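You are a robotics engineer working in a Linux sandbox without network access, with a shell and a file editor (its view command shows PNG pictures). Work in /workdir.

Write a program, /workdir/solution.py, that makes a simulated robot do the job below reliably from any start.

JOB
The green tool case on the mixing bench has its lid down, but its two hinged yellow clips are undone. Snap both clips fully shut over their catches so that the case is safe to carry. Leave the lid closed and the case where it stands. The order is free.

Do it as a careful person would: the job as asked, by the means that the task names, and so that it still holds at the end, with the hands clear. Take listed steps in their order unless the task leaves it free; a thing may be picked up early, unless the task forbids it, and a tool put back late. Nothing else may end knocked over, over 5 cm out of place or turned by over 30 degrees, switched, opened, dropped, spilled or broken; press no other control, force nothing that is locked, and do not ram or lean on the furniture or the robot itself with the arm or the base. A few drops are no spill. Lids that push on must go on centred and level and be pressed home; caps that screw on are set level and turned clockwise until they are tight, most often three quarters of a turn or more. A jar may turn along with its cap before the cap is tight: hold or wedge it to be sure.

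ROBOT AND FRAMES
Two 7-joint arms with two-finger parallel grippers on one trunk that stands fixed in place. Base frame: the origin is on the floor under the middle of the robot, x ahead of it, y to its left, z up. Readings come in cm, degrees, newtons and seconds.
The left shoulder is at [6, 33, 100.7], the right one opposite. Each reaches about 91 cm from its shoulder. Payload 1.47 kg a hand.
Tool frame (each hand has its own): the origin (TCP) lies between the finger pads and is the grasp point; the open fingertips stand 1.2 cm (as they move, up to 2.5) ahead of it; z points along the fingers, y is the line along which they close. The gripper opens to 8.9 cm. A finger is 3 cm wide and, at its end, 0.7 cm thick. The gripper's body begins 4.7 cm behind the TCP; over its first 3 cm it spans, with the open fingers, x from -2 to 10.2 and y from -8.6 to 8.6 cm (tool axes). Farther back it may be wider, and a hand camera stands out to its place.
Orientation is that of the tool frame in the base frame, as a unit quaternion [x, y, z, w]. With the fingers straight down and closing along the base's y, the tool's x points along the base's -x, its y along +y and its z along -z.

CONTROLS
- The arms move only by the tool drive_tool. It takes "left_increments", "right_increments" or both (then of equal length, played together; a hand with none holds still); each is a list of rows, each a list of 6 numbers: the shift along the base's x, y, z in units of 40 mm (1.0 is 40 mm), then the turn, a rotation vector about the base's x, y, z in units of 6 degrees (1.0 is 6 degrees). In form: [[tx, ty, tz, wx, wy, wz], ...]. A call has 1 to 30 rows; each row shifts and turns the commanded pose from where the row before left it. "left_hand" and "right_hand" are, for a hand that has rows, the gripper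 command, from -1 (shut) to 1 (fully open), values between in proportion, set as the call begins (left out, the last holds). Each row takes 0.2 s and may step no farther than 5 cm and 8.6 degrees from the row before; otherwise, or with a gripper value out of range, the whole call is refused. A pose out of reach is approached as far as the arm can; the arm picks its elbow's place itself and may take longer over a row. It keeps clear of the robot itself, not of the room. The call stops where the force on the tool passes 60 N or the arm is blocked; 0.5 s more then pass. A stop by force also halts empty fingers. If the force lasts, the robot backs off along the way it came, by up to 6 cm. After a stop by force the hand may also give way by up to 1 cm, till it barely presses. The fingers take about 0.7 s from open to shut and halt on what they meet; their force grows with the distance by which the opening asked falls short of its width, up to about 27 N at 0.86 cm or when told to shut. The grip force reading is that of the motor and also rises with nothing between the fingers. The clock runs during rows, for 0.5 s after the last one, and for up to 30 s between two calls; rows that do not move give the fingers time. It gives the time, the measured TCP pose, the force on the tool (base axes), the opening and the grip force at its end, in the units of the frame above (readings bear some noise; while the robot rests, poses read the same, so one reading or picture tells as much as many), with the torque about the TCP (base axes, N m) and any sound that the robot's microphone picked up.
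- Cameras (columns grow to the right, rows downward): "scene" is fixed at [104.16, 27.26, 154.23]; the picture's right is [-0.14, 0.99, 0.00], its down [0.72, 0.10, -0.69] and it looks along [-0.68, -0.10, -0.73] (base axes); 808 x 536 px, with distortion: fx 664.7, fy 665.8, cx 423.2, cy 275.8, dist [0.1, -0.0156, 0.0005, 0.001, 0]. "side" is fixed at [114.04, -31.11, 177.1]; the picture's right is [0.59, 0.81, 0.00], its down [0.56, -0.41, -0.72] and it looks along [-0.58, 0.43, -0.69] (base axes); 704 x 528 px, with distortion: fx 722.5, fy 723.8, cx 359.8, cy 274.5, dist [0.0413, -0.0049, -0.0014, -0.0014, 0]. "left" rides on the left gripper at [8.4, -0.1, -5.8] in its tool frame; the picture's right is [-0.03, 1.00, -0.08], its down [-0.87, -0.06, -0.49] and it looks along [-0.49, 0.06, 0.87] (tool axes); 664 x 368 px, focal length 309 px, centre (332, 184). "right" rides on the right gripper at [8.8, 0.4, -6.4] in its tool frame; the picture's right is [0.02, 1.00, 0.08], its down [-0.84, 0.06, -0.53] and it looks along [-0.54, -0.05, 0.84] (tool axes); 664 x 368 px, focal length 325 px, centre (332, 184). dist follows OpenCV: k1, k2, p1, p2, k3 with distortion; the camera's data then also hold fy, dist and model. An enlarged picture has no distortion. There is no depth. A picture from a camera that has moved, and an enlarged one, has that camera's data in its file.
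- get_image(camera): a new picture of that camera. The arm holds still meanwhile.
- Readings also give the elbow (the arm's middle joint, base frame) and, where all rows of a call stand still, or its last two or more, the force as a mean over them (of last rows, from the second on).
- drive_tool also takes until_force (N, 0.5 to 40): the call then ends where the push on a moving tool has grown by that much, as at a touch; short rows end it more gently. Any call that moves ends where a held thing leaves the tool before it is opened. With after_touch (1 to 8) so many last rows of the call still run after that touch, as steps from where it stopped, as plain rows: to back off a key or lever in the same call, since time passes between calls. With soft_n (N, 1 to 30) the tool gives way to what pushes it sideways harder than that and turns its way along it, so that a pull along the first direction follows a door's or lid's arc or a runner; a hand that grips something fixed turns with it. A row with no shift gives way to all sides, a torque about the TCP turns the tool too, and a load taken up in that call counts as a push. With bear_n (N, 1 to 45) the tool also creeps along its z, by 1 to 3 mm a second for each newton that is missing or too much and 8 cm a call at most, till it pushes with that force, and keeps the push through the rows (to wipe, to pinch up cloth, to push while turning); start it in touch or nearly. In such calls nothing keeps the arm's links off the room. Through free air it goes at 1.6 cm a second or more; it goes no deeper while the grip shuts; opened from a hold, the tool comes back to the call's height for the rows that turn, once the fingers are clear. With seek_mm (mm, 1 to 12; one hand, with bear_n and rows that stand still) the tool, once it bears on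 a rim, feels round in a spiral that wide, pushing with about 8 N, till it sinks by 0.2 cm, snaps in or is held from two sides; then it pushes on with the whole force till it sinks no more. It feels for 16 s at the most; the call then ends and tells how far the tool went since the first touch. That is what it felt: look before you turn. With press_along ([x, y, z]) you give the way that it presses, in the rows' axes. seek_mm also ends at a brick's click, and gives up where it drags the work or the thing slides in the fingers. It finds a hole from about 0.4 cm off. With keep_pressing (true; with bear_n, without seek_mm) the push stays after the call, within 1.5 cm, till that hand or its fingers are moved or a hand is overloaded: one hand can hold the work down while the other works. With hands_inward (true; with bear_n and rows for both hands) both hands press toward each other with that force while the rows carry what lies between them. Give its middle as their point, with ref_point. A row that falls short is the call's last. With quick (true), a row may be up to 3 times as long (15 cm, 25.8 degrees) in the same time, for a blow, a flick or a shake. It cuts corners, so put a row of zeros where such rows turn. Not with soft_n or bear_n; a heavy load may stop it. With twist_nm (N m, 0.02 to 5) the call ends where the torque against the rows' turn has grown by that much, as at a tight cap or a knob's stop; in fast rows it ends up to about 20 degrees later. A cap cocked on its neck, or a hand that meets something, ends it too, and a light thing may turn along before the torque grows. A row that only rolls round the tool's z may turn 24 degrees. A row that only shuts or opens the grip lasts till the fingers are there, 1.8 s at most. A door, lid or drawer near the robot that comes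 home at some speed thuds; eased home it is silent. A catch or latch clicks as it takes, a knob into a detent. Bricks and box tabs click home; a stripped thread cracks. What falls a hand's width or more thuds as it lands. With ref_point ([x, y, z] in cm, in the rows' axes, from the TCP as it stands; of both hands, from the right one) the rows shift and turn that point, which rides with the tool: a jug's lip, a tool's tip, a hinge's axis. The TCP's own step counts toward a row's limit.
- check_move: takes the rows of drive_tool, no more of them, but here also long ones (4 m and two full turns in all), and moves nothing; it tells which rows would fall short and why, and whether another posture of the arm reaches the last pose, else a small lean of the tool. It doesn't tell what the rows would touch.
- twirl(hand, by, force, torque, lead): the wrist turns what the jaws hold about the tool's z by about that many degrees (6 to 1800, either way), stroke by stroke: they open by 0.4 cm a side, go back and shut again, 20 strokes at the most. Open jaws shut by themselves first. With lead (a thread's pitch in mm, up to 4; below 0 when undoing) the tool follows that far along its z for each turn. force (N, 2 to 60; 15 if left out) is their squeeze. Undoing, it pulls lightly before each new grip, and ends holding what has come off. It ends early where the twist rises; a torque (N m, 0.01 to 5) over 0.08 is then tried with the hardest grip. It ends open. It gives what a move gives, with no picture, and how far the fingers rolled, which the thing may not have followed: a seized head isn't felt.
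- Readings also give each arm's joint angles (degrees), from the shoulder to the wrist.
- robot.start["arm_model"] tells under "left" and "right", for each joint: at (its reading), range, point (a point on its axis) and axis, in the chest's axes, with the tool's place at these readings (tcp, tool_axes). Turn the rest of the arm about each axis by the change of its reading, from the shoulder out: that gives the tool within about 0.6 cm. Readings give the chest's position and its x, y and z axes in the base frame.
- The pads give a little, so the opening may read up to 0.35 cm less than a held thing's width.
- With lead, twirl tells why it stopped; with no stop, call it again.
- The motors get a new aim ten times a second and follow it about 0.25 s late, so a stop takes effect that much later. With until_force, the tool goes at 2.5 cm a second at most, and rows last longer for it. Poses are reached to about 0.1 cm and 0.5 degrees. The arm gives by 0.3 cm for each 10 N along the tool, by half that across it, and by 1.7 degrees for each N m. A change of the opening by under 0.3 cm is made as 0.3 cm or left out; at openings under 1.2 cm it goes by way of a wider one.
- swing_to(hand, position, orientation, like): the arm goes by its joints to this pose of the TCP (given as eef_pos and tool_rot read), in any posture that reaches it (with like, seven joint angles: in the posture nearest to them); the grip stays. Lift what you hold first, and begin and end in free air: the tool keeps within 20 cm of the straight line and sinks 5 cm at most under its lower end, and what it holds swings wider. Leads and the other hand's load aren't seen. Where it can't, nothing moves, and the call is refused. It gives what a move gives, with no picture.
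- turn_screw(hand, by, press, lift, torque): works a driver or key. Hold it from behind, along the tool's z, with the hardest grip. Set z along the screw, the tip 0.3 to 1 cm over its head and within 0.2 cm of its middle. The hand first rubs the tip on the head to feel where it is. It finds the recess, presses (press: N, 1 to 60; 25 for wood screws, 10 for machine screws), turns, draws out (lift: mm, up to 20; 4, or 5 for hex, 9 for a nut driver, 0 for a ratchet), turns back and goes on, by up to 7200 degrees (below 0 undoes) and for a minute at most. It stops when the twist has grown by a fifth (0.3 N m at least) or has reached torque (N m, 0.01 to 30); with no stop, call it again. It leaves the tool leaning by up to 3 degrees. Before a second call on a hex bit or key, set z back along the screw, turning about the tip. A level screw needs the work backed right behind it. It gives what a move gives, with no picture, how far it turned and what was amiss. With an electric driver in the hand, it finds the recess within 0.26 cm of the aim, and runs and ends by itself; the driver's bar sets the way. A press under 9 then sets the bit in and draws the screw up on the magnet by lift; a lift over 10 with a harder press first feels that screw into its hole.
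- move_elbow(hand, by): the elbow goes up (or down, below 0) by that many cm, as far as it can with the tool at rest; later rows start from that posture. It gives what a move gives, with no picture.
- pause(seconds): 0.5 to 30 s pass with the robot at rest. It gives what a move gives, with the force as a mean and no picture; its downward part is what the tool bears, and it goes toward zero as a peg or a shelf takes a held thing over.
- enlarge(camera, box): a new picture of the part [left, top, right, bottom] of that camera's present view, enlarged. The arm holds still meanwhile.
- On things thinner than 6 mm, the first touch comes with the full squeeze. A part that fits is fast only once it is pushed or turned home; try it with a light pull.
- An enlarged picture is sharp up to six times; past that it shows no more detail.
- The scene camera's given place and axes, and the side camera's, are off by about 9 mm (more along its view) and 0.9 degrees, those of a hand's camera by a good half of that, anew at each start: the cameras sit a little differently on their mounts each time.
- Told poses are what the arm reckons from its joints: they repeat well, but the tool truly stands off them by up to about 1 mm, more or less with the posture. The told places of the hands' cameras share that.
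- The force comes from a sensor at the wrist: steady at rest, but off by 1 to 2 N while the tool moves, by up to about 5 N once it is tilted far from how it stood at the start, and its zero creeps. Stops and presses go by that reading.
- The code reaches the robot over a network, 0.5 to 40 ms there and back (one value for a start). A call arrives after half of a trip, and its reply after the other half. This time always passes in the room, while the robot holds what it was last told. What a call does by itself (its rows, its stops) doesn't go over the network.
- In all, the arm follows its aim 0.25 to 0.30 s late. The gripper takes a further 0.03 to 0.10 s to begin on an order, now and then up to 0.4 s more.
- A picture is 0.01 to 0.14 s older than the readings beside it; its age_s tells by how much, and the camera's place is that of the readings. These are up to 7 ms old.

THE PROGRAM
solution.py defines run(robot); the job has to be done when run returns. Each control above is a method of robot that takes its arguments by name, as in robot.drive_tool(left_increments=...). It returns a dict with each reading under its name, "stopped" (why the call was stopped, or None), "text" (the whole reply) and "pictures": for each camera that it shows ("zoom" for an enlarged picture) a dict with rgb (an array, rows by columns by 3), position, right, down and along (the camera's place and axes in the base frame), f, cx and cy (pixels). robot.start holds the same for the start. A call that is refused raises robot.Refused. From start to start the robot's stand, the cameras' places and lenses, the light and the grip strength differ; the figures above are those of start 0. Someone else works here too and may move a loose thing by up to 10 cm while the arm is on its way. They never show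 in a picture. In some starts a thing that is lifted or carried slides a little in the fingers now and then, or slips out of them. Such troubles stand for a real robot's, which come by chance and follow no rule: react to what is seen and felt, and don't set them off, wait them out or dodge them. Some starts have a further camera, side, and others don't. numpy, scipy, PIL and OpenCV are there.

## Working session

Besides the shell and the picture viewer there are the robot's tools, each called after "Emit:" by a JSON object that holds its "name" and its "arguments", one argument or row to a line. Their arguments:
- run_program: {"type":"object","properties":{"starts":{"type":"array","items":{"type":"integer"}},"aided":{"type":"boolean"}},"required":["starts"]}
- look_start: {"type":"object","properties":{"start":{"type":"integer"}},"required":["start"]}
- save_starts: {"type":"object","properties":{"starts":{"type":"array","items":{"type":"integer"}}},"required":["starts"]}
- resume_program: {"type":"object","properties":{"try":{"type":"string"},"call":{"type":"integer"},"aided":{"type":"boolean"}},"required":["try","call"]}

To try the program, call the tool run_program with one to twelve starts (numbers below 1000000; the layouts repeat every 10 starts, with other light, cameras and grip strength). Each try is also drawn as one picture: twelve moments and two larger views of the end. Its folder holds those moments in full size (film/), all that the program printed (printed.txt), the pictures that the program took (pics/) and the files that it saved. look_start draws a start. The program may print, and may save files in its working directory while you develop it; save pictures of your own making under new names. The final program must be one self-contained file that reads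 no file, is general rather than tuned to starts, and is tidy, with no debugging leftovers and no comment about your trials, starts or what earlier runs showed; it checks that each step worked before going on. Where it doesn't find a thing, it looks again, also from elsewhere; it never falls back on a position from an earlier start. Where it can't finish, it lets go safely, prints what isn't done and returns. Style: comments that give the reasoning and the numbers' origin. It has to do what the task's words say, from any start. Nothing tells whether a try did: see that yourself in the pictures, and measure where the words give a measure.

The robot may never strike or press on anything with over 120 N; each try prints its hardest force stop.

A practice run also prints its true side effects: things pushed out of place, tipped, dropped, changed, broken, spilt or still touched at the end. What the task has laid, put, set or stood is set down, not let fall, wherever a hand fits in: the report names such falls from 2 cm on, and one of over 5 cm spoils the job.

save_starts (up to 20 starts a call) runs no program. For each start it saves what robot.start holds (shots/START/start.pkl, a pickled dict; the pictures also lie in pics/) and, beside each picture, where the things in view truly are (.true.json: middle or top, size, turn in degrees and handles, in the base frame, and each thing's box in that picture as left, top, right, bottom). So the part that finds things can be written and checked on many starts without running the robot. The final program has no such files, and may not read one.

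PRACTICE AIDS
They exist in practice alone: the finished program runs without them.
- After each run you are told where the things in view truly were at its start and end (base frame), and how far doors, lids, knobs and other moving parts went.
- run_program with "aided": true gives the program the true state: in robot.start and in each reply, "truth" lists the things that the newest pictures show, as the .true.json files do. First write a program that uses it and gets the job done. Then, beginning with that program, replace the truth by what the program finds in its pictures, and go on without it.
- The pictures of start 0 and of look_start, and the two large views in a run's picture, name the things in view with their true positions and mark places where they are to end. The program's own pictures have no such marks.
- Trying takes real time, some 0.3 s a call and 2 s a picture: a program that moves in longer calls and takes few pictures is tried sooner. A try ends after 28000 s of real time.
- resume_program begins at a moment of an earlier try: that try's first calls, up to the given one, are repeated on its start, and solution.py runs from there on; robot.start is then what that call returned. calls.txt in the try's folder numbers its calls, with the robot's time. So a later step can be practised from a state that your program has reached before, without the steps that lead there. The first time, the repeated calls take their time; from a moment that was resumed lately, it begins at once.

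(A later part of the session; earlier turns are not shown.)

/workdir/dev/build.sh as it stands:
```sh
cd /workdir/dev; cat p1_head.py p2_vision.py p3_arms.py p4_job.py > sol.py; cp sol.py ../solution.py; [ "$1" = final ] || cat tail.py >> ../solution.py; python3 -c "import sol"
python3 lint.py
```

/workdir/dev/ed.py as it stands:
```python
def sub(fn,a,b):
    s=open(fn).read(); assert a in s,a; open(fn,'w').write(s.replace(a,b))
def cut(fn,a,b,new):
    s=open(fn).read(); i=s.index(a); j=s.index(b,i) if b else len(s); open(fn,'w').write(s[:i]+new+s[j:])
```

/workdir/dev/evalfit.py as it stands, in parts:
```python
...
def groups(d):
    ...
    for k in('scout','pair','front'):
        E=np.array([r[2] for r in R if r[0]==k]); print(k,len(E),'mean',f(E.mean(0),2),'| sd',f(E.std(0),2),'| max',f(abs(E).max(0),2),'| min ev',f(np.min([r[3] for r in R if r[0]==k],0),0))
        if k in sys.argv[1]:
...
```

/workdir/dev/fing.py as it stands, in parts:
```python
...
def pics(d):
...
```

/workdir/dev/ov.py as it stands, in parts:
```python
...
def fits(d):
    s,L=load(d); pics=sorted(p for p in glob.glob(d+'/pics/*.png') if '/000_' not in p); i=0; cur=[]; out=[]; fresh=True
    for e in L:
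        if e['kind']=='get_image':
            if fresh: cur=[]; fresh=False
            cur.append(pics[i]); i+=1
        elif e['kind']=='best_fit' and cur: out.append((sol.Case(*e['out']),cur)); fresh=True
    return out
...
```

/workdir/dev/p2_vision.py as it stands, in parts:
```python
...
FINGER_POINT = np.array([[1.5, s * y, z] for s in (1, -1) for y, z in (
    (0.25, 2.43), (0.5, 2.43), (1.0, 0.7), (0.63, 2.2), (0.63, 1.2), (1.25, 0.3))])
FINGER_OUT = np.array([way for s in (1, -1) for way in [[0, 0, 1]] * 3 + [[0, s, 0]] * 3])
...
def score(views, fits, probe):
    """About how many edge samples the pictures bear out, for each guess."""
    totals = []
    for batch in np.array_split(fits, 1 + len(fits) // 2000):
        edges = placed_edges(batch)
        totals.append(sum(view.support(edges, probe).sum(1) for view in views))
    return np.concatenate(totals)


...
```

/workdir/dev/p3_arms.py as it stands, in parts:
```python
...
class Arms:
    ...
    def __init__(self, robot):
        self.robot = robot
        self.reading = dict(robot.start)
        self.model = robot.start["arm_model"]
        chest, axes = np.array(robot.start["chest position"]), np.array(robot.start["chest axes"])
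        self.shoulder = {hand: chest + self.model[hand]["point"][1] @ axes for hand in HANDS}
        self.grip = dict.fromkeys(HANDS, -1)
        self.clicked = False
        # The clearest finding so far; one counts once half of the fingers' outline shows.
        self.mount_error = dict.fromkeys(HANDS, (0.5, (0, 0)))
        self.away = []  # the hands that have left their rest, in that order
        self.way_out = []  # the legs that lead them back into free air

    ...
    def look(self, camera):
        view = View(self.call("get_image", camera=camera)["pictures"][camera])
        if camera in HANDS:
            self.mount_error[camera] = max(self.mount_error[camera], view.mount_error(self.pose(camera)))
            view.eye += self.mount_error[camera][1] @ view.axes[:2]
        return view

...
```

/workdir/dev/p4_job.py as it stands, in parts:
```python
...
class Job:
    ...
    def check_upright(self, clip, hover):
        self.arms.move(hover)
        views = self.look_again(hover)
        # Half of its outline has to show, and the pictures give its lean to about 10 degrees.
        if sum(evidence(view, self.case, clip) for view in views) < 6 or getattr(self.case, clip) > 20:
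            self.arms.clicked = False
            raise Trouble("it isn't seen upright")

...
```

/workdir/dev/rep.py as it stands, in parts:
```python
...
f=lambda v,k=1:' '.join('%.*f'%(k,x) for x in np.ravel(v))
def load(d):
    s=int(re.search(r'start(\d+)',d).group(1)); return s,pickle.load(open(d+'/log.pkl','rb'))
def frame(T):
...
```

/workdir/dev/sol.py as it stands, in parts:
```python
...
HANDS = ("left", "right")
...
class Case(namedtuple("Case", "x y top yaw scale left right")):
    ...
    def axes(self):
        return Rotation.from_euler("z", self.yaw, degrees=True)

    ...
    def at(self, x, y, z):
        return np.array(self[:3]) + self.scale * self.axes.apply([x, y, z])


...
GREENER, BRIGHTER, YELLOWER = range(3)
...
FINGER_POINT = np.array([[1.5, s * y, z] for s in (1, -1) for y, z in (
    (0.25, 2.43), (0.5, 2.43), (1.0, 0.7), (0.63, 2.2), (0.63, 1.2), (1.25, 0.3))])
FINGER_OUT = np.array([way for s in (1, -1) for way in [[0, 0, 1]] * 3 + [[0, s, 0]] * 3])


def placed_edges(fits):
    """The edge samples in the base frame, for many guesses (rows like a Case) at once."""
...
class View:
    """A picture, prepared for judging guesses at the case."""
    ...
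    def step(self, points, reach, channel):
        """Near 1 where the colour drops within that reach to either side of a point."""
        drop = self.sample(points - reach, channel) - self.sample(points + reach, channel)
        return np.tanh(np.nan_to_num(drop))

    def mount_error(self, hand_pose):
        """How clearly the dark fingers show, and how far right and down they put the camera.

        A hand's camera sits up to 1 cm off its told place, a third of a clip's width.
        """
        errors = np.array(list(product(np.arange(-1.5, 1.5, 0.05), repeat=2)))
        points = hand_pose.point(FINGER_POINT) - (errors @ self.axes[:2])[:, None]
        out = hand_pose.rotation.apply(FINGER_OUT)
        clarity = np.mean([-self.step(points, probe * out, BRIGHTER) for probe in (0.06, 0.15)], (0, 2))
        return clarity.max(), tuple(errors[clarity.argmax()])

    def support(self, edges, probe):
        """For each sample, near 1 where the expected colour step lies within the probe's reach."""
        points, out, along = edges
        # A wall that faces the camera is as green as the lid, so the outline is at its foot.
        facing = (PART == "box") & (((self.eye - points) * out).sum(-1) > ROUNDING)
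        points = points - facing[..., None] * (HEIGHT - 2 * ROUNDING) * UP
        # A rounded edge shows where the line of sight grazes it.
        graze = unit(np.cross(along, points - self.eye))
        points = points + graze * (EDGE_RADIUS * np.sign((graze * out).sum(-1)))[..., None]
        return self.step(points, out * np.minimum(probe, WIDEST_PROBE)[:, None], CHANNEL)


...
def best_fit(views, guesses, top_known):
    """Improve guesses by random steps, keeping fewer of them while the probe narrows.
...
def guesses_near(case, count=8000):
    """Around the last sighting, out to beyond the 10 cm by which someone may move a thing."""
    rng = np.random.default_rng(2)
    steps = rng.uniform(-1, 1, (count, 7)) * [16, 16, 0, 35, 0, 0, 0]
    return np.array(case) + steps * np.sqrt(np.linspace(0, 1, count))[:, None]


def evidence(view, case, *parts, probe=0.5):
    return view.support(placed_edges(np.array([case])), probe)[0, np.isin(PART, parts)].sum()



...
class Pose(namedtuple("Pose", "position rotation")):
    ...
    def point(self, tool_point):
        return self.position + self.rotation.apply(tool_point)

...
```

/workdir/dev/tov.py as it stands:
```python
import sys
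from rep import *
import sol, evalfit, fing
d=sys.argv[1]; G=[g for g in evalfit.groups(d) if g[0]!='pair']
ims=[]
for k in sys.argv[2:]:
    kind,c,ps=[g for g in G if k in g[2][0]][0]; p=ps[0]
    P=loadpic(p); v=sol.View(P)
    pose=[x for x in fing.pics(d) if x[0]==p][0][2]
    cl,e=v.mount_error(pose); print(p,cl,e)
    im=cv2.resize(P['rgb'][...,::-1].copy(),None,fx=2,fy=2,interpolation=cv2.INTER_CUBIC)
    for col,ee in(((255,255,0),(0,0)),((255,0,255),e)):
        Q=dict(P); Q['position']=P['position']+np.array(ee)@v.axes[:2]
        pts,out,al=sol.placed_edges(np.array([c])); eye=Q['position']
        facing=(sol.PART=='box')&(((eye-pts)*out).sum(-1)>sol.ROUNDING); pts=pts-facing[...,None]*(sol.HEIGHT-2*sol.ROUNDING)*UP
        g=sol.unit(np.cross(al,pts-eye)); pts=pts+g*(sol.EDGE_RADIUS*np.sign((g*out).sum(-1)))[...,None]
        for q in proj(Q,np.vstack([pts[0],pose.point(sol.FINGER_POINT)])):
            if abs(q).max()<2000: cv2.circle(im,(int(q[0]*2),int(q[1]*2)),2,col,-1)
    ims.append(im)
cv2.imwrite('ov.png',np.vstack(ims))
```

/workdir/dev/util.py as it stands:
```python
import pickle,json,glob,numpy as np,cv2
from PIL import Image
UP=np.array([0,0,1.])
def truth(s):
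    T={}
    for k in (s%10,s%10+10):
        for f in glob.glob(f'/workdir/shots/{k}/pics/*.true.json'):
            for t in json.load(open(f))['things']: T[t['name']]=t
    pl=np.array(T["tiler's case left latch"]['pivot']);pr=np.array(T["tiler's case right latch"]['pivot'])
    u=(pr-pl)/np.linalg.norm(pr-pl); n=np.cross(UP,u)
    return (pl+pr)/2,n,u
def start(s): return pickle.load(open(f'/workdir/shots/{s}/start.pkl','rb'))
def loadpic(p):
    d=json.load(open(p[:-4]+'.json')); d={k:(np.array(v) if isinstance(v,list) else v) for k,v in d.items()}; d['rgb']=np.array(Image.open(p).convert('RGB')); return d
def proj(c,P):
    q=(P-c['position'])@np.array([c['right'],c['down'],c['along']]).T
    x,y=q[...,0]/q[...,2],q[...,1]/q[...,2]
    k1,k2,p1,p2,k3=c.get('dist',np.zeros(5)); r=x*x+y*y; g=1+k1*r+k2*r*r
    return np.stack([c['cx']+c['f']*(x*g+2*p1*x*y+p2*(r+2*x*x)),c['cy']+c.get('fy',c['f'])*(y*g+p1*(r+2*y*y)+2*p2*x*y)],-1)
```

View /workdir/dev/ov.png

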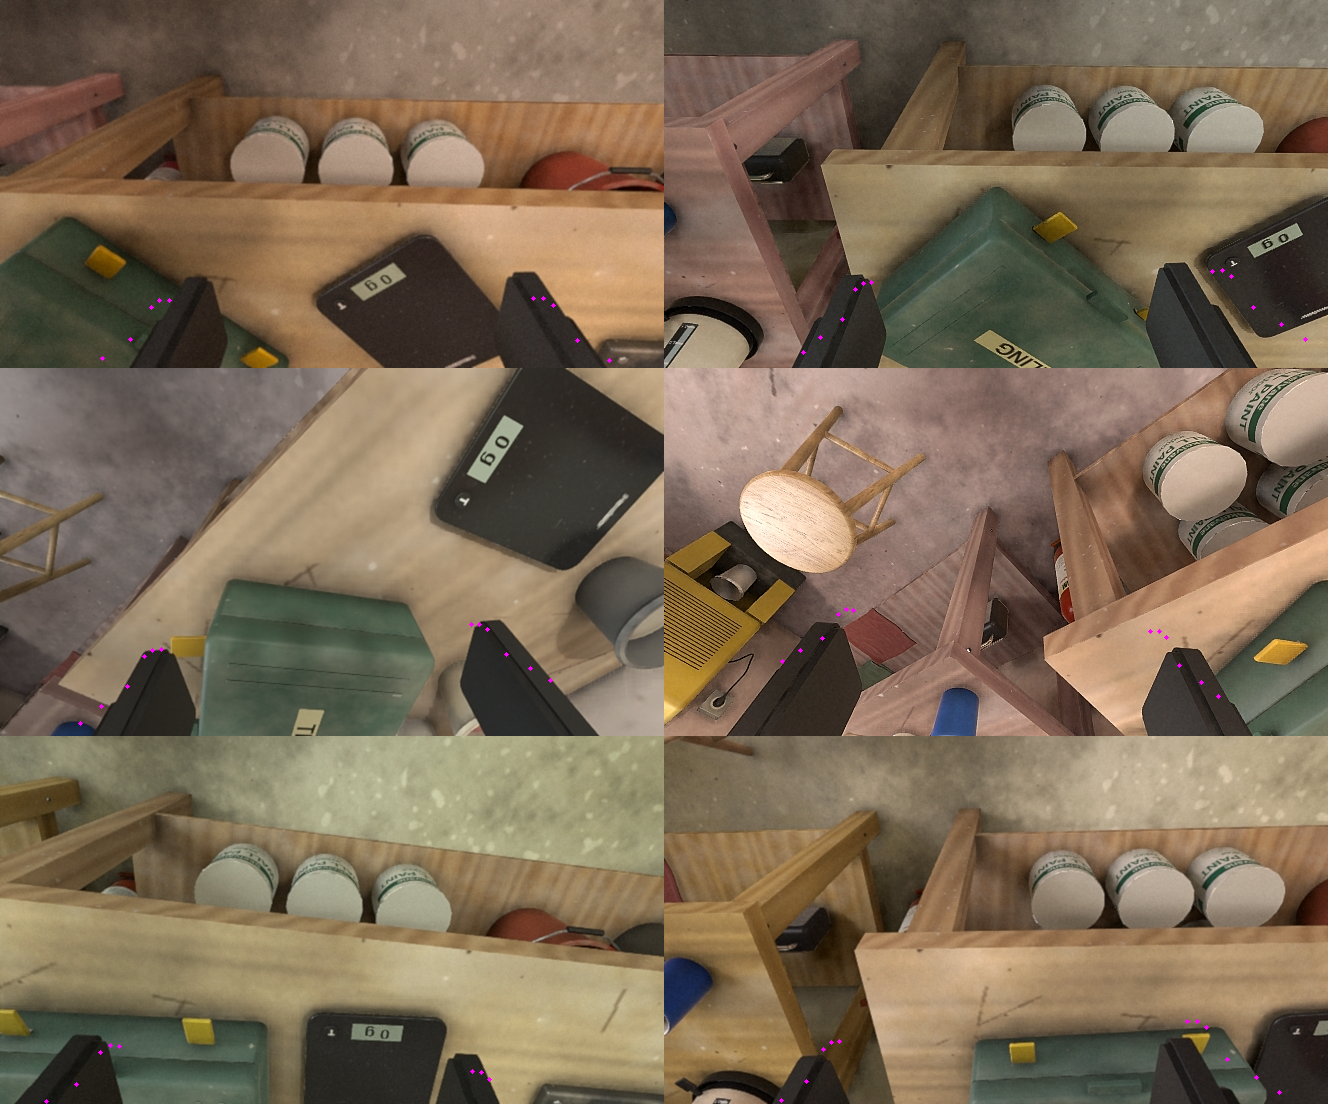

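```bash
cd /workdir/dev; cat > cal3.py <<'E'
import sys,os,time
from rep import *
import sol,fing
from itertools import product
from scipy.spatial.transform import Rotation as R
from multiprocessing import Pool
ERR=np.array(list(product(np.arange(-1.4,1.41,.05),np.arange(-1.4,1.41,.05),np.arange(-2.4,2.41,.1))))
def clar(v,pose,w,extra=True):
    pts=sol.FINGER_POINT.copy(); out=sol.FINGER_OUT.copy()
    if w>4 and extra:
        pts=np.vstack([pts,[[x,s*1e-3,2.43] for s in(1,-1) for x in(.8,-.8)]]); out=np.vstack([out,[[0,0,1]]*4])
    pts=pts+np.c_[0*pts[:,0],np.sign(pts[:,1])*w/2,0*pts[:,0]-1.23*w/8.9]
    P=(pose.point(pts)-(ERR@v.axes)[:,None]).astype(np.float32); o=pose.rotation.apply(out)
    return np.mean([-v.step(P,p*o,sol.BRIGHTER) for p in(.06,.15)],(0,2))
def job(d):
    s,L=load(d); st=L[0]['out']; res=[]
    for h in sol.HANDS:
        pose=sol.Pose(np.array(st[h+'_eef_pos']),R.from_quat(st[h+'_tool_rot']))
        v=sol.View(loadpic(d+f'/pics/000_{h}.png')); t=time.time()
        a=clar(v,pose,8.9); t=time.time()-t; a0=clar(v,pose,8.9,False)
        S=[clar(sol.View(loadpic(p)),pose,0) for p,hh,pose,w in fing.pics(d) if hh==h and w<.5][:4]
        if not S: continue
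        m=np.mean(S,0)
        res.append('%s %s '%(d[8:],h[0])+' | '.join('%.2f: '%x.max()+f(ERR[x.argmax()],2) for x in(a0,a,m,a+m,a+m*len(S)))+' %.1fs'%t)
    return res
if __name__=='__main__':
    for r in Pool(os.cpu_count()).map(job,sys.argv[1:]): print('\n'.join(r))
E
python3 cal3.py ../runs/02[012]_*
```

```text
020_start2 l 0.52: -0.20 -0.30 -0.30 | 0.48: 0.05 -0.05 0.00 | 0.99: 0.05 -0.25 -0.50 | 1.41: 0.05 -0.15 -0.20 | 2.37: 0.05 -0.15 -0.20 1.2s
020_start2 r 0.57: -0.35 0.30 0.50 | 0.58: -0.35 0.30 0.40 | 0.80: -0.30 0.25 0.00 | 1.30: -0.30 0.30 0.30 | 2.78: -0.30 0.30 0.30 1.5s
020_start4 l 0.46: -0.15 0.10 0.00 | 0.40: -1.05 0.65 2.20 | 0.85: -0.15 0.25 0.20 | 1.09: -0.20 0.35 0.80 | 1.09: -0.20 0.35 0.80 1.4s
020_start4 r 0.56: 0.25 0.30 -0.30 | 0.44: 0.25 0.30 -0.30 | 0.98: 0.10 0.40 -0.40 | 1.30: 0.10 0.50 0.10 | 2.25: 0.10 0.50 0.10 1.1s
020_start5 l 0.46: -0.15 0.05 1.00 | 0.40: -0.15 0.10 0.90 | 0.88: -0.10 -0.15 0.40 | 1.18: -0.10 -0.05 0.70 | 2.02: -0.10 -0.05 0.70 1.2s
020_start5 r 0.58: 0.70 0.75 1.90 | 0.54: 0.75 0.80 1.90 | 1.00: -0.05 0.25 -0.90 | 1.45: -0.10 0.35 -0.30 | 1.45: -0.10 0.35 -0.30 1.1s
020_start6 l 0.58: 1.00 0.70 2.40 | 0.59: -0.20 0.05 0.40 | 0.99: -0.25 -0.15 -0.30 | 1.45: -0.20 0.05 0.40 | 1.45: -0.20 0.05 0.40 1.3s
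020_start6 r 0.57: -0.45 0.05 -0.50 | 0.43: -0.45 0.05 -0.50 | 0.92: -0.15 0.05 -0.70 | 1.15: -0.15 0.10 -0.60 | 2.06: -0.15 0.10 -0.60 1.1s
021_start0 l 0.64: -0.30 0.20 0.50 | 0.63: -0.25 0.20 0.40 | 0.93: -0.25 0.05 -0.10 | 1.47: -0.25 0.20 0.40 | 4.06: -0.25 0.15 0.30 1.1s
021_start0 r 0.69: -0.35 -0.20 1.30 | 0.60: -0.10 -0.05 1.60 | 0.99: -0.05 -0.25 0.70 | 1.42: -0.05 -0.10 1.50 | 4.27: -0.05 -0.25 0.70 1.2s

022_start11 l 0.60: -0.35 0.30 -1.30 | 0.55: -0.35 0.35 -1.40 | 0.93: -0.35 0.10 -2.00 | 1.38: -0.35 0.25 -1.40 | 4.12: -0.30 0.20 -1.60 1.1s
022_start11 r 0.54: 0.70 -0.30 -1.70 | 0.55: 0.70 0.05 -0.90 | 0.81: 0.65 -0.15 -1.60 | 1.25: 0.70 -0.05 -1.10 | 3.59: 0.65 -0.15 -1.60 1.2s
022_start12 l 0.57: -0.25 -0.35 0.60 | 0.57: -0.20 -0.35 0.40 | 0.97: -0.15 -0.60 -0.30 | 1.41: -0.20 -0.40 0.30 | 2.30: -0.20 -0.40 0.30 1.1s
022_start12 r 0.71: -0.05 0.20 1.00 | 0.66: -0.05 0.20 0.90 | 0.78: -0.10 -0.05 0.20 | 1.27: -0.05 0.20 0.90 | 3.47: -0.10 -0.05 0.20 1.2s
022_start15 l 0.44: 0.15 0.10 2.30 | 0.39: 0.10 0.10 2.20 | 0.87: 0.50 -0.25 0.90 | 1.06: 0.45 -0.05 1.70 | 3.52: 0.50 -0.20 1.00 1.3s
022_start15 r 0.60: 0.25 -0.65 -0.50 | 0.57: 0.05 -0.45 -0.30 | 0.99: 0.00 -0.80 -1.40 | 1.46: 0.05 -0.50 -0.40 | 4.26: 0.05 -0.70 -1.00 1.3s
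022_start17 l 0.60: -0.05 -0.60 0.60 | 0.56: -0.30 -0.40 0.80 | 0.91: -0.35 -0.60 0.00 | 1.32: -0.30 -0.40 0.80 | 3.81: -0.35 -0.60 0.00 1.1s
022_start17 r 0.53: 0.35 -0.50 -0.80 | 0.47: 0.35 -0.50 -0.80 | 0.97: 0.25 -0.35 -0.70 | 1.36: 0.20 -0.35 -0.60 | 4.24: 0.25 -0.35 -0.60 1.3s

022_start25 l 0.59: -0.25 0.30 0.70 | 0.50: -0.45 0.35 0.90 | 0.89: -0.25 0.05 -0.10 | 1.34: -0.25 0.00 -0.30 | 3.98: -0.25 0.00 -0.30 1.1s
022_start25 r 0.58: 0.30 -0.25 -0.10 | 0.46: 0.50 -0.50 -0.90 | 0.99: 0.10 -0.35 -0.70 | 1.24: 0.05 -0.35 -0.70 | 4.21: 0.10 -0.35 -0.70 1.1s
022_start27 l 0.41: 1.10 -0.05 0.80 | 0.38: 0.85 0.10 1.10 | 0.87: 0.80 -0.10 0.40 | 1.13: 0.80 0.00 0.80 | 3.65: 0.80 0.00 0.80 1.1s
022_start27 r 0.58: -0.20 -0.45 -0.30 | 0.55: -0.45 -0.25 0.20 | 0.97: -0.40 -0.45 -0.80 | 1.34: -0.40 -0.30 0.00 | 4.14: -0.40 -0.45 -0.80 1.1s
```

```bash
cd /workdir/dev; cat > e1.py <<'E'
from ed import *
cut('p2_vision.py','    def mount_error(self','    def support(self','''    def finger_clarity(self, hand_pose):
        """For each of the MOUNT_ERRORS, the share of the dark fingers' outline that shows in its place."""
        points = hand_pose.point(FINGER_POINT) - (MOUNT_ERRORS @ self.axes)[:, None]
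        out = hand_pose.rotation.apply(FINGER_OUT)
        return np.mean([-self.step(points, probe * out, BRIGHTER) for probe in (0.05, 0.15)], (0, 2))

''')
sub('p2_vision.py','''[[0, s, 0]] * 3])
''','''[[0, s, 0]] * 3])
# How far right, down and ahead of its told place a hand's camera may sit: three times the usual.
MOUNT_ERRORS = np.mgrid[-1.4:1.45:0.05, -1.4:1.45:0.05, -2.4:2.5:0.2].reshape(3, -1).T
''')
sub('p3_arms.py','''        # The clearest finding so far; one counts once half of the fingers' outline shows.
        self.mount_error = dict.fromkeys(HANDS, (0.5, (0, 0)))
''','''        # Each picture of the fingers adds its votes; without any, small errors are the likeliest.
        self.mount_votes = {hand: -0.02 * (MOUNT_ERRORS ** 2).sum(1) for hand in HANDS}
''')
sub('p3_arms.py','''            self.mount_error[camera] = max(self.mount_error[camera], view.mount_error(self.pose(camera)))
            view.eye += self.mount_error[camera][1] @ view.axes[:2]
''','''            self.mount_votes[camera] += view.finger_clarity(self.pose(camera))
            view.eye += MOUNT_ERRORS[self.mount_votes[camera].argmax()] @ view.axes
''')
E
cat ed.py; python3 e1.py; sh build.sh; grep -n "def support" -B8 p2_vision.py
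cat > evalfit2.py <<'E'
import sys,os
from rep import *
import sol,fing,evalfit
from multiprocessing import Pool
K=float(os.environ.get('K',1)); DZ=float(os.environ.get('DZ',0))
sol.FINGER_POINT=sol.FINGER_POINT*[1,K,1]+[0,0,DZ]
def job(d):
    votes={h:-.02*(sol.MOUNT_ERRORS**2).sum(1) for h in sol.HANDS}; V={}; last={}
    for p,h,pose,w in fing.pics(d):
        v=sol.View(loadpic(p))
        if w<.5: votes[h]+=v.finger_clarity(pose)
        e=sol.MOUNT_ERRORS[votes[h].argmax()]; v.eye+=e@v.axes; v.info=f(e,2); V[p]=v; last[h]=e
    out=[]
    for kind,c,ps in evalfit.groups(d):
        if any(p not in V for p in ps): continue
        W=[V[p] for p in ps]; eye=c.axes.apply(W[0].eye-c[:3],inverse=True)
        if kind=='close': kind='front' if eye[0]<3 else 'rear'
        if kind=='rear': continue
        r=sol.best_fit(W,sol.guesses_near(c._replace(x=c.x+.7,y=c.y-.6,yaw=c.yaw+1.5,left=80,right=80),3000),True)
        e=[c.axes.apply(r.at(0,y,-5.3)-c.at(0,y,-5.3),inverse=True) for y in(10.2,-10.2)]+[c.axes.apply(r.at(24.6,0,0)-c.at(24.6,0,0),inverse=True)]
        out.append((kind,ps[0][8:],np.r_[e[0][:2],e[1][:2],e[2][0],r.yaw-c.yaw,r.left-c.left,r.right-c.right,100*(r.scale-1)],[sum(sol.evidence(v,r,k) for v in W) for k in('box','label','left','right')],(c.left,c.right),W[0].info))
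    return out,list(last.values())
if __name__=='__main__':
    RR=Pool(os.cpu_count()).map(job,[d for d in sys.argv[2:] if os.path.exists(d+'/log.pkl')]); R=[r for x in RR for r in x[0]]
    M=np.array([m for x in RR for m in x[1]]); print('mount',len(M),f(M.mean(0),2),f(M.std(0),2))
    for k in('scout','pair','front'):
        E=np.array([r[2] for r in R if r[0]==k]); print(k,len(E),'mean',f(E.mean(0),2),'| sd',f(E.std(0),2),'| max',f(abs(E).max(0),1),'| min ev',f(np.min([r[3] for r in R if r[0]==k],0),0))
        if k in sys.argv[1]:
            for r in R:
                if r[0]==k: print('  ',r[1].replace('/pics','')[:-4],f(r[2][:5],1),'|',f(r[2][5:],0),'|',f(r[3],0),'|',f(r[4],0),r[5])
E
nproc; for k in 1 0.95; do echo K=$k; time K=$k python3 evalfit2.py x ../runs/019_* ../runs/02[012]_*; done
```

```text
def sub(fn,a,b):
    s=open(fn).read(); assert a in s,a; open(fn,'w').write(s.replace(a,b))
def cut(fn,a,b,new):
    s=open(fn).read(); i=s.index(a); j=s.index(b,i) if b else len(s); open(fn,'w').write(s[:i]+new+s[j:])
103-        return np.tanh(np.nan_to_num(drop))
104-
105-    def finger_clarity(self, hand_pose):
106-        """For each of the MOUNT_ERRORS, the share of the dark fingers' outline that shows in its place."""
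107-        points = hand_pose.point(FINGER_POINT) - (MOUNT_ERRORS @ self.axes)[:, None]
108-        out = hand_pose.rotation.apply(FINGER_OUT)
109-        return np.mean([-self.step(points, probe * out, BRIGHTER) for probe in (0.05, 0.15)], (0, 2))
110-
111:    def support(self, edges, probe):
2
K=1
mount 25 -0.03 -0.09 -0.33 0.30 0.31 0.61
scout 13 mean 0.19 0.11 0.24 -0.15 0.53 0.14 -2.40 1.94 1.28 | sd 0.18 0.24 0.28 0.30 0.24 0.49 20.85 6.60 0.63 | max 0.6 0.8 0.7 0.6 0.8 1.1 71.4 19.7 2.5 | min ev 17 8 -1 7
pair 35 mean 0.13 -0.12 0.23 -0.10 0.16 0.26 2.47 -3.16 -0.06 | sd 0.20 0.19 0.15 0.24 0.18 0.54 8.63 7.37 0.68 | max 0.7 0.6 0.7 0.5 0.6 1.5 22.5 20.0 1.7 | min ev 18 0 3 6
front 41 mean 0.24 -0.03 0.35 -0.30 0.62 0.28 6.40 2.32 1.32 | sd 0.28 0.44 0.22 0.38 0.66 0.93 15.02 6.13 2.32 | max 1.0 1.6 0.9 1.1 1.9 2.6 54.0 17.2 7.7 | min ev 8 0 0 6
K=0.95
mount 25 -0.03 -0.01 -0.02 0.30 0.30 0.62
scout 13 mean 0.15 0.02 0.22 -0.07 0.30 0.22 -1.85 3.08 0.48 | sd 0.19 0.16 0.25 0.23 0.28 0.46 21.98 7.32 0.64 | max 0.5 0.3 0.6 0.5 0.7 1.1 72.9 17.3 1.6 | min ev 17 8 -2 7
pair 35 mean 0.12 -0.11 0.21 -0.11 0.17 0.27 5.54 1.54 0.01 | sd 0.22 0.20 0.13 0.22 0.23 0.56 14.72 6.83 0.95 | max 0.6 0.7 0.5 0.7 0.9 1.5 74.8 19.7 2.4 | min ev 17 0 2 7
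front 41 mean 0.15 -0.21 0.25 -0.09 0.06 0.29 7.81 2.63 -0.57 | sd 0.26 0.39 0.25 0.32 0.63 1.08 14.00 9.23 2.33 | max 0.9 1.6 1.0 0.9 1.9 3.5 54.0 33.7 7.7 | min ev 8 -0 0 6
real	1m0.129s
user	1m38.530s
sys	0m4.386s

real	0m58.049s
user	1m35.383s
sys	0m4.305s
```

```bash
cd /workdir/dev; K=0.95 python3 evalfit2.py scout,pair,front ../runs/019_* ../runs/02[012]_* | awk '{a=$9<0?-$9:$9; b=$10<0?-$10:$10; if ($1!~/start/ || a>19 || b>19) print}' | cut -c1-140
```

```text
mount 25 -0.03 -0.01 -0.02 0.30 0.30 0.62
scout 13 mean 0.15 0.02 0.22 -0.07 0.30 0.22 -1.85 3.08 0.48 | sd 0.19 0.16 0.25 0.23 0.28 0.46 21.98 7.32 0.64 | max 0.5 0.3 0.6 0.5 0.7 1.
   020_start5/012_left 0.0 -0.0 -0.2 -0.1 0.0 | -1 20 -0 0 | 25 12 7 12 | 80 80 -0.10 -0.15 0.40
   021_start0/012_left 0.2 -0.1 0.3 -0.5 0.7 | 0 20 17 2 | 25 12 12 12 | 80 80 -0.20 0.10 0.00
   022_start25/012_left 0.5 0.0 0.5 -0.0 0.6 | -0 -73 6 0 | 24 12 -2 12 | 80 80 -0.25 0.15 0.20
pair 35 mean 0.12 -0.11 0.21 -0.11 0.17 0.27 5.54 1.54 0.01 | sd 0.22 0.20 0.13 0.22 0.23 0.56 14.72 6.83 0.95 | max 0.6 0.7 0.5 0.7 0.9 1.5
   022_start11/024_left -0.1 -0.0 0.2 -0.1 0.1 | 1 -2 20 0 | 21 1 12 7 | 80 80 -0.25 0.30 -1.20
   022_start11/049_left 0.2 0.1 0.3 0.3 -0.1 | 0 20 6 -1 | 25 5 12 8 | 80 80 -0.30 0.25 -1.40
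   022_start17/024_left 0.1 -0.1 -0.0 -0.3 0.2 | -0 20 3 1 | 22 9 12 12 | 80 80 -0.35 -0.60 0.00
   022_start25/024_left 0.2 -0.1 0.3 -0.1 0.3 | 0 20 2 0 | 22 10 12 12 | 80 80 -0.25 0.15 0.20
   022_start25/081_left 0.6 -0.1 0.4 0.1 0.2 | -1 75 18 -1 | 18 6 3 12 | 0 80 -0.25 0.15 0.20
   022_start27/024_left 0.1 -0.3 0.2 -0.4 0.3 | 0 20 -6 1 | 17 7 12 10 | 80 80 0.80 -0.05 0.60
   022_start27/083_left 0.6 -0.7 0.4 -0.3 0.1 | -1 25 9 -2 | 21 2 6 12 | 0 80 0.80 -0.05 0.60
   022_start27/135_left 0.6 -0.5 0.2 -0.2 0.0 | -1 23 -1 -2 | 21 2 5 12 | 0 0 0.80 -0.05 0.60
front 41 mean 0.15 -0.21 0.25 -0.09 0.06 0.29 7.81 2.63 -0.57 | sd 0.26 0.39 0.25 0.32 0.63 1.08 14.00 9.23 2.33 | max 0.9 1.6 1.0 0.9 1.9 3
   019_start2/088_right 0.1 -1.6 0.0 -0.1 -1.9 | -0 54 5 -8 | 14 0 0 12 | 0 80 -0.30 0.25 0.00
   019_start4/024_left 0.1 0.1 0.5 -0.1 0.5 | 1 20 5 1 | 12 0 12 12 | 80 80 -0.15 0.30 0.40
   021_start0/083_right 0.1 -0.0 0.6 -0.5 0.9 | 1 -2 20 2 | 9 7 7 12 | 0 80 -0.05 -0.20 1.00
   022_start11/049_left 0.0 0.0 0.8 0.9 -0.7 | 2 20 -17 -5 | 12 3 12 6 | 80 80 -0.30 0.25 -1.40
   022_start11/193_left -0.2 -0.5 1.0 -0.1 -0.1 | 3 -2 34 -2 | 8 0 12 12 | 0 0 -0.30 0.25 -1.40
   022_start11/203_left 0.4 -0.4 -0.1 0.3 -0.7 | -2 25 -2 -3 | 13 0 6 12 | 0 0 -0.30 0.25 -1.40
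   022_start17/025_right 0.2 -0.1 0.1 0.2 -0.1 | -0 20 -8 -1 | 9 0 12 12 | 80 80 0.25 -0.30 -0.40
   022_start17/083_right 0.1 0.1 0.3 -0.1 0.5 | 1 -2 20 1 | 8 4 10 12 | 0 80 0.25 -0.30 -0.40
   022_start17/137_right 0.9 -0.7 0.0 0.0 -0.4 | -2 24 -2 -3 | 10 2 6 12 | 0 0 0.25 -0.30 -0.40
   022_start25/025_right 0.1 -0.3 0.2 -0.3 0.2 | 0 20 6 0 | 13 0 12 12 | 80 80 0.10 -0.25 -0.20
   022_start25/127_right 0.8 -0.8 -0.2 -0.0 -0.7 | -3 53 -2 -4 | 8 1 3 12 | 0 0 0.10 -0.25 -0.20
   022_start27/025_right 0.2 -0.1 0.3 -0.4 0.6 | 0 20 -7 1 | 8 0 12 10 | 80 80 -0.40 -0.40 -0.60
   022_start27/084_right 0.5 -0.9 0.3 -0.1 -0.5 | -0 22 12 -4 | 9 0 5 12 | 0 80 -0.40 -0.40 -0.60
   022_start27/136_right 0.6 -0.5 0.2 -0.2 0.0 | -1 24 -2 -2 | 10 0 5 12 | 0 0 -0.40 -0.40 -0.60
```

```bash
cd /workdir/dev; sed -i 's/cl,e=v.mount_error(pose); print(p,cl,e)/cl=v.finger_clarity(pose); e=sol.MOUNT_ERRORS[cl.argmax()]; print(p,cl.max(),e)/; s/(0,0)),((255,0,255),e)/(0,0,0)),((255,0,255),e)/; s/@v.axes\[:2\]/@v.axes/; s/for col,ee in(((255,255,0),(0,0,0)),/for col,ee in(/; s/((255,0,255),e)):/((255,0,255),e),):/' tov.py; sed -i 's/fx=2,fy=2/fx=1,fy=1/; s/q\[0\]\*2/q[0]/; s/q\[1\]\*2/q[1]/; s/,2,col,-1/,1,col,-1/; s/np.vstack(ims))/np.vstack([np.hstack(ims[i:i+2]) for i in range(0,len(ims),2)]))/' tov.py
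python3 - <<'E'
from ed import *
sub('p2_vision.py','(0.25, 2.43), (0.5, 2.43), (1.0, 0.7), (0.63, 2.2), (0.63, 1.2), (1.25, 0.3))','(0.24, 2.43), (0.48, 2.43), (0.95, 0.7), (0.6, 2.2), (0.6, 1.2), (1.19, 0.3))')
E
sh build.sh; ls ../runs/022_start25/pics/*.png | tr '\n' ' ' | sed 's#../runs/022_start25/pics/##g'; python3 tov.py ../runs/022_start25 012_left 081_left 082_right 127_right
```

```text
000_left.png 000_right.png 000_scene.png 000_side.png 012_left.png 024_left.png 025_right.png 070_left.png 071_right.png 081_left.png 082_right.png 126_left.png 127_right.png ../runs/022_start25/pics/012_left.png 0.944977 [-0.25  0.15  0.2 ]
../runs/022_start25/pics/081_left.png 0.80386305 [-0.25  0.15  0.2 ]
../runs/022_start25/pics/082_right.png 0.9449379 [ 0.15 -0.25 -0.4 ]
../runs/022_start25/pics/127_right.png 0.95534295 [ 0.1  -0.25 -0.2 ]
```

View /workdir/dev/ov.png

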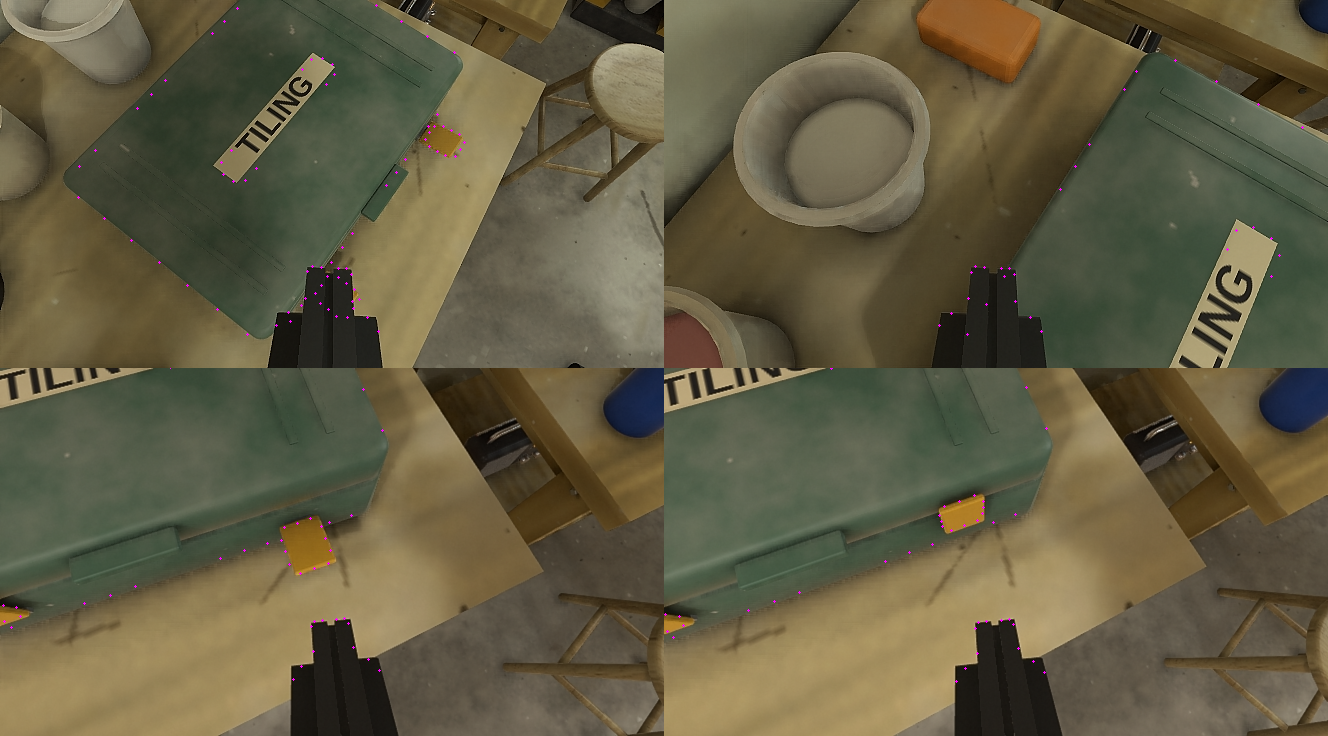

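```bash
cd /workdir/dev; python3 - <<'E'
from ed import *
sub('p2_vision.py','''    """About how many edge samples the pictures bear out, for each guess."""''','''    """About how many edge samples the pictures bear out for each guess, less one for 3 % off size."""''')
sub('p2_vision.py','''    return np.concatenate(totals)''','''    return np.concatenate(totals) - ((fits[:, 4] - 1) / 0.03) ** 2''')
sub('p4_job.py','''        # Half of its outline has to show, and the pictures give its lean to about 10 degrees.
        if sum(evidence(view, self.case, clip) for view in views) < 6 or getattr(self.case, clip) > 20:''','''        # The click tells that a catch took; the pictures tell that it was this clip's. Half
        # of its outline has to show, nearer to upright than to the 80 degrees of an open clip.
        if sum(evidence(view, self.case, clip) for view in views) < 6 or getattr(self.case, clip) > 40:''')
E
sh build.sh; cat kin.py; cat jl.py; cat knee.py; python3 jl.py ../runs/022_start10 | head -12; python3 jl.py ../runs/022_start20 | head -12; python3 jl.py ../runs/021_start0 | head -12; cat ../runs/022_start10/printed.txt
```

```text
import numpy as np,pickle,glob
from scipy.spatial.transform import Rotation as R
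def fk(m,q):
    P=np.array(m['point'])+[0,0,100.7];A=np.array(m['axis']);t=np.array(m['tcp'])+[0,0,100.7];X=np.array(m['tool_axes'])
    for i in range(7):
        r=R.from_rotvec(A[i]*np.radians(q[i]-m['at'][i])); c=P[i].copy()
        P[i+1:]=r.apply(P[i+1:]-c)+c if i<6 else P[7:]; 
        if i<6: A[i+1:]=r.apply(A[i+1:])
        t=r.apply(t-c)+c; X=r.apply(X)
    return P,A,t,X
def data(dirs):
    D=[]
    for d in dirs:
        L=pickle.load(open(d+'/log.pkl','rb')); M=L[0]['out']['arm_model']; prev=None; on=False
        for e in L:
            if e['kind']!='drive_tool': continue
            r=e['out']
            if 'squeeze' in e['stack'] and len(e['kw'].get('left_increments',[]))==3 and not r['stopped']:
                if not on: aim={h:np.array(prev[h+'_eef_pos']) for h in M}; on=True
                for h in M:
                    aim[h]=aim[h]+np.sum(e['kw'][h+'_increments'],0)[:3]*4
                    P,A,t,X=fk(M[h],r[h+'_joint angles']); F=-np.array(r[h+'_wrist_force']); mo=-100*np.array(r[h+'_moment'])
                    J=np.cross(A,t-P); tau=J@F+A@mo
                    D.append((J.T*tau,aim[h]-r[h+'_eef_pos'],F,t-P[1],X[2],tau))
            else: on=False
            prev=r
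    return D
if __name__=='__main__':
    import sys
    from scipy.optimize import nnls
    np.set_printoptions(suppress=True,precision=2,linewidth=200)
    D=data(sys.argv[1:]); D=[d for d in D if np.linalg.norm(d[2])>8]
    A=np.vstack([np.c_[d[0],d[2]] for d in D]); b=np.concatenate([d[1] for d in D])
    c,res=nnls(A,b); print('K Nm/rad',1/np.maximum(c[:7],1e-9)/100,c[7],res/np.sqrt(len(b)))
    A=np.vstack([np.c_[np.cross(np.cross(d[3],d[2]),d[3]),np.cross(np.cross(d[4],d[2]),d[4]),d[2]] for d in D])
    c,res=nnls(A,b); print(c*[1e6,1,1]*1000,res/np.sqrt(len(b)))
    for d,p in list(zip(D,(A@c).reshape(-1,3)))[::7]: print(d[2],d[1],p,d[5]/100)
import sys,pickle,numpy as np
for d in sys.argv[1:]:
    L=pickle.load(open(d+'/log.pkl','rb')); k=0; print('==',d)
    for e in L:
        if 'kw' not in e: continue
        k+=1; r=e['out']; st=[x for x in e['stack'] if x not in('drive','travel','move','w','call')]
        if e['kind'] in('drive_tool','swing_to','move_elbow') and st and st[0] in('get_ready','swing'):
            print(k,st[0],*[(np.round(r[h+'_joint angles']).astype(int).tolist(),int(r[h+'_elbow'][2])) for h in('left','right')])
import sys,pickle,numpy as np
from kin import fk
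for d in sys.argv[1:]:
    L=pickle.load(open(d+'/log.pkl','rb')); m=L[0]['out']['arm_model']['right']; last=None; k=0
    def clear(q):
        P,A,t,X=fk(m,q); a=A[4]*np.sign(A[4]@(P[4]-P[3])); p=P[4]-np.linspace(0,34.25,15)[:,None]*a; s=p[:,:2]@[.747,.664]+5.64
        return min(np.hypot(np.maximum(s,0),141-p[:,2]).min(),np.hypot(np.maximum(abs(s+9)-2,0),138-p[:,2]).min())
    for e in L:
        r=e['out']; k+='kw' in e
        if isinstance(r,dict) and 'right_joint angles' in r:
            q=np.array(r['right_joint angles'])
            if last is not None and abs(q-last)[:4].max()>12: print(k,e['kind'][:5],q.round().astype(int),'clear %.1f'%min(clear(last+(q-last)*t) for t in np.linspace(0,1,20)))
            last=q
== ../runs/022_start10
1 get_ready ([34, -38, -18, 124, -11, 92, -86], 127) ([19, 16, 18, 76, -5, 88, -143], 127)
2 get_ready ([111, -60, -77, 148, 0, -81, -65], 116) ([19, 16, 18, 76, -5, 88, -143], 127)
3 swing ([8, 1, -8, 148, 0, -81, 0], 129) ([19, 16, 18, 76, -5, 88, -143], 127)
4 get_ready ([8, 1, -8, 148, 0, -81, 0], 129) ([24, 16, 12, 76, -3, 88, -73], 127)
5 get_ready ([8, 1, -8, 148, 0, -81, 0], 129) ([61, 9, -34, 87, 12, 78, -78], 129)
== ../runs/022_start20
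1 get_ready ([55, -43, -30, 122, -20, 97, -82], 125) ([10, 14, 23, 78, -5, 90, -148], 128)
2 get_ready ([105, -39, -83, 148, 0, -81, -43], 123) ([10, 14, 23, 78, -5, 90, -148], 128)
3 swing ([6, 1, -6, 148, 0, -81, 0], 129) ([10, 14, 23, 78, -5, 90, -148], 128)
4 get_ready ([6, 1, -6, 148, 0, -81, 0], 129) ([15, 13, 16, 78, -4, 90, -75], 128)
5 get_ready ([6, 1, -6, 148, 0, -81, 0], 129) ([50, 10, -26, 82, 7, 85, -80], 128)
== ../runs/021_start0
1 get_ready ([-40, -32, 21, 118, 11, 92, 84], 128) ([148, -54, -63, 99, -49, 106, -99], 119)
2 get_ready ([-112, -57, 78, 148, 0, -81, 62], 117) ([148, -54, -63, 99, -49, 106, -99], 119)
3 swing ([-3, 1, 3, 148, 0, -81, 0], 129) ([148, -54, -63, 99, -49, 106, -99], 119)
4 get_ready ([-3, 1, 4, 148, 0, -81, 0], 129) ([142, -44, -67, 100, -40, 99, -55], 123)
5 get_ready ([-3, 1, 3, 148, 0, -81, 0], 129) ([82, 1, -40, 148, 1, -81, 0], 129)
6 swing ([-3, 1, 3, 148, 0, -81, 0], 129) ([13, 1, -13, 148, 0, -81, 0], 129)
7 swing ([4, -21, 1, 114, 1, 50, 0], 129) ([13, 1, -13, 148, 0, -81, 0], 129)
13 swing ([-26, -13, 9, 118, -13, 43, 26], 130) ([13, 1, -13, 148, 0, -81, 0], 129)
14 swing ([-26, -13, 9, 118, -13, 43, 26], 130) ([27, 13, 20, 99, 11, 29, -23], 128)
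58 swing ([37, 13, -45, 102, -37, 26, 58], 128) ([28, 13, 19, 100, 11, 29, -23], 128)
59 swing ([37, 13, -45, 102, -37, 26, 58], 128) ([69, 32, -35, 93, 39, 4, -20], 123)
Stopping: the robot refused a call (it found no way there; nothing moved).
NOT DONE: the left clip isn't shut.
NOT DONE: the right clip isn't shut.
```

```bash
cd /workdir/dev; python3 - <<'E'
from util import *
f=lambda v,k=0:' '.join('%.*f'%(k,x) for x in np.ravel(v))
for s in list(range(10))+[10,20,30,15,25,35]:
    st=start(s)
    print(s,' | '.join(f(st[h+'_eef_pos'])+' J '+f(st[h+'_joint angles'])+' E '+f(st[h+'_elbow']) for h in('left','right')))
print(start(0)['arm_model']['right'])
E
```

```text
0 38 38 112 J -61 -39 33 118 20 96 148 E 1 19 126 | 39 -3 109 J 148 -54 -63 99 -49 106 -99 E 27 -41 120
1 37 14 113 J 68 -25 -27 112 -11 91 -137 E 5 42 129 | 35 -18 119 J 62 -27 -23 103 -10 102 -140 E 4 -42 129
2 32 -4 114 J 44 -4 10 94 1 90 -126 E 8 30 130 | 36 -48 113 J -63 -30 26 114 12 93 141 E 3 -23 128
3 38 9 116 J 45 -13 -7 98 -2 95 -142 E 6 34 130 | 32 -23 117 J 67 -41 -25 113 -16 104 -136 E 2 -48 126
4 36 15 112 J 61 -27 -22 115 -10 90 -139 E 3 42 129 | 35 -17 116 J 64 -28 -24 109 -12 98 -139 E 4 -43 129
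5 49 27 107 J 101 -42 -66 107 -38 92 -140 E 14 50 124 | 37 -13 110 J 41 -21 -6 116 -2 84 -144 E 2 -37 130
6 32 3 118 J 46 -12 3 94 1 98 -131 E 5 33 130 | 37 -28 112 J 81 -51 -40 118 -31 103 -135 E 6 -53 122
7 39 7 112 J 39 -11 -0 103 0 88 -141 E 6 33 130 | 47 -41 107 J -62 -18 44 113 13 80 158 E 6 -26 130
8 37 12 114 J 48 -19 -11 108 -4 91 -143 E 4 37 130 | 37 -28 108 J 61 -44 -34 126 -23 92 -146 E 0 -49 125
9 39 -1 114 J 41 1 5 87 -0 92 -134 E 10 29 130 | 41 -43 116 J -55 -23 28 105 11 96 153 E 4 -26 130
10 35 30 111 J 56 -44 -30 123 -21 96 -149 E -1 49 125 | 52 -3 110 J 19 16 18 76 -5 88 -143 E 18 -27 127
20 35 30 112 J 76 -53 -37 120 -30 105 -137 E 4 54 122 | 53 -7 111 J 10 14 23 78 -5 90 -148 E 17 -29 128
30 43 45 112 J -81 -28 47 108 20 92 143 E 8 22 128 | 46 0 111 J 28 10 12 82 -2 88 -139 E 14 -27 129
15 36 15 109 J 66 -29 -26 120 -12 86 -137 E 4 43 129 | 37 -13 107 J 40 -21 -6 120 -2 80 -145 E 2 -37 130
25 42 20 116 J 93 -33 -49 102 -25 100 -136 E 11 46 127 | 37 -12 113 J 39 -18 -4 108 -1 89 -145 E 3 -36 130
35 34 19 116 J 74 -34 -30 110 -17 101 -134 E 5 46 128 | 37 -13 108 J 40 -22 -6 121 -2 81 -145 E 2 -37 130
{'at': [147.73, -54.19, -63.08, 98.73, -48.7, 105.82, -98.62], 'range': [[-175.0, 175.0], [-116.0, 118.0], [-175.0, 175.0], [-3.0, 181.0], [-175.0, 175.0], [-95.0, 178.0], [-175.0, 175.0]], 'point': [[6.0, -33.0, 0.0], [6.0, -33.0, 0.0], [26.09, -45.69, 17.14], [27.41, -40.99, 19.07], [37.93, -10.69, 33.38], [37.93, -10.69, 33.38], [39.07, -3.16, 23.69]], 'axis': [[0.0, 0.0, 1.0], [-0.5339, -0.8455, 0.0], [0.6857, -0.433, 0.5851], [-0.6829, -0.1043, 0.7231], [0.145, 0.9507, 0.2741], [-0.9886, 0.1505, 0.0009], [-0.0006, 0.0017, -1.0]], 'slides': [False, False, False, False, False, False, False], 'tcp': [39.06, -3.13, 8.71], 'tool_axes': [[-1.0, 0.0007, 0.0006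], [0.0007, 1.0, 0.0017], [-0.0006, 0.0017, -1.0]]}
```

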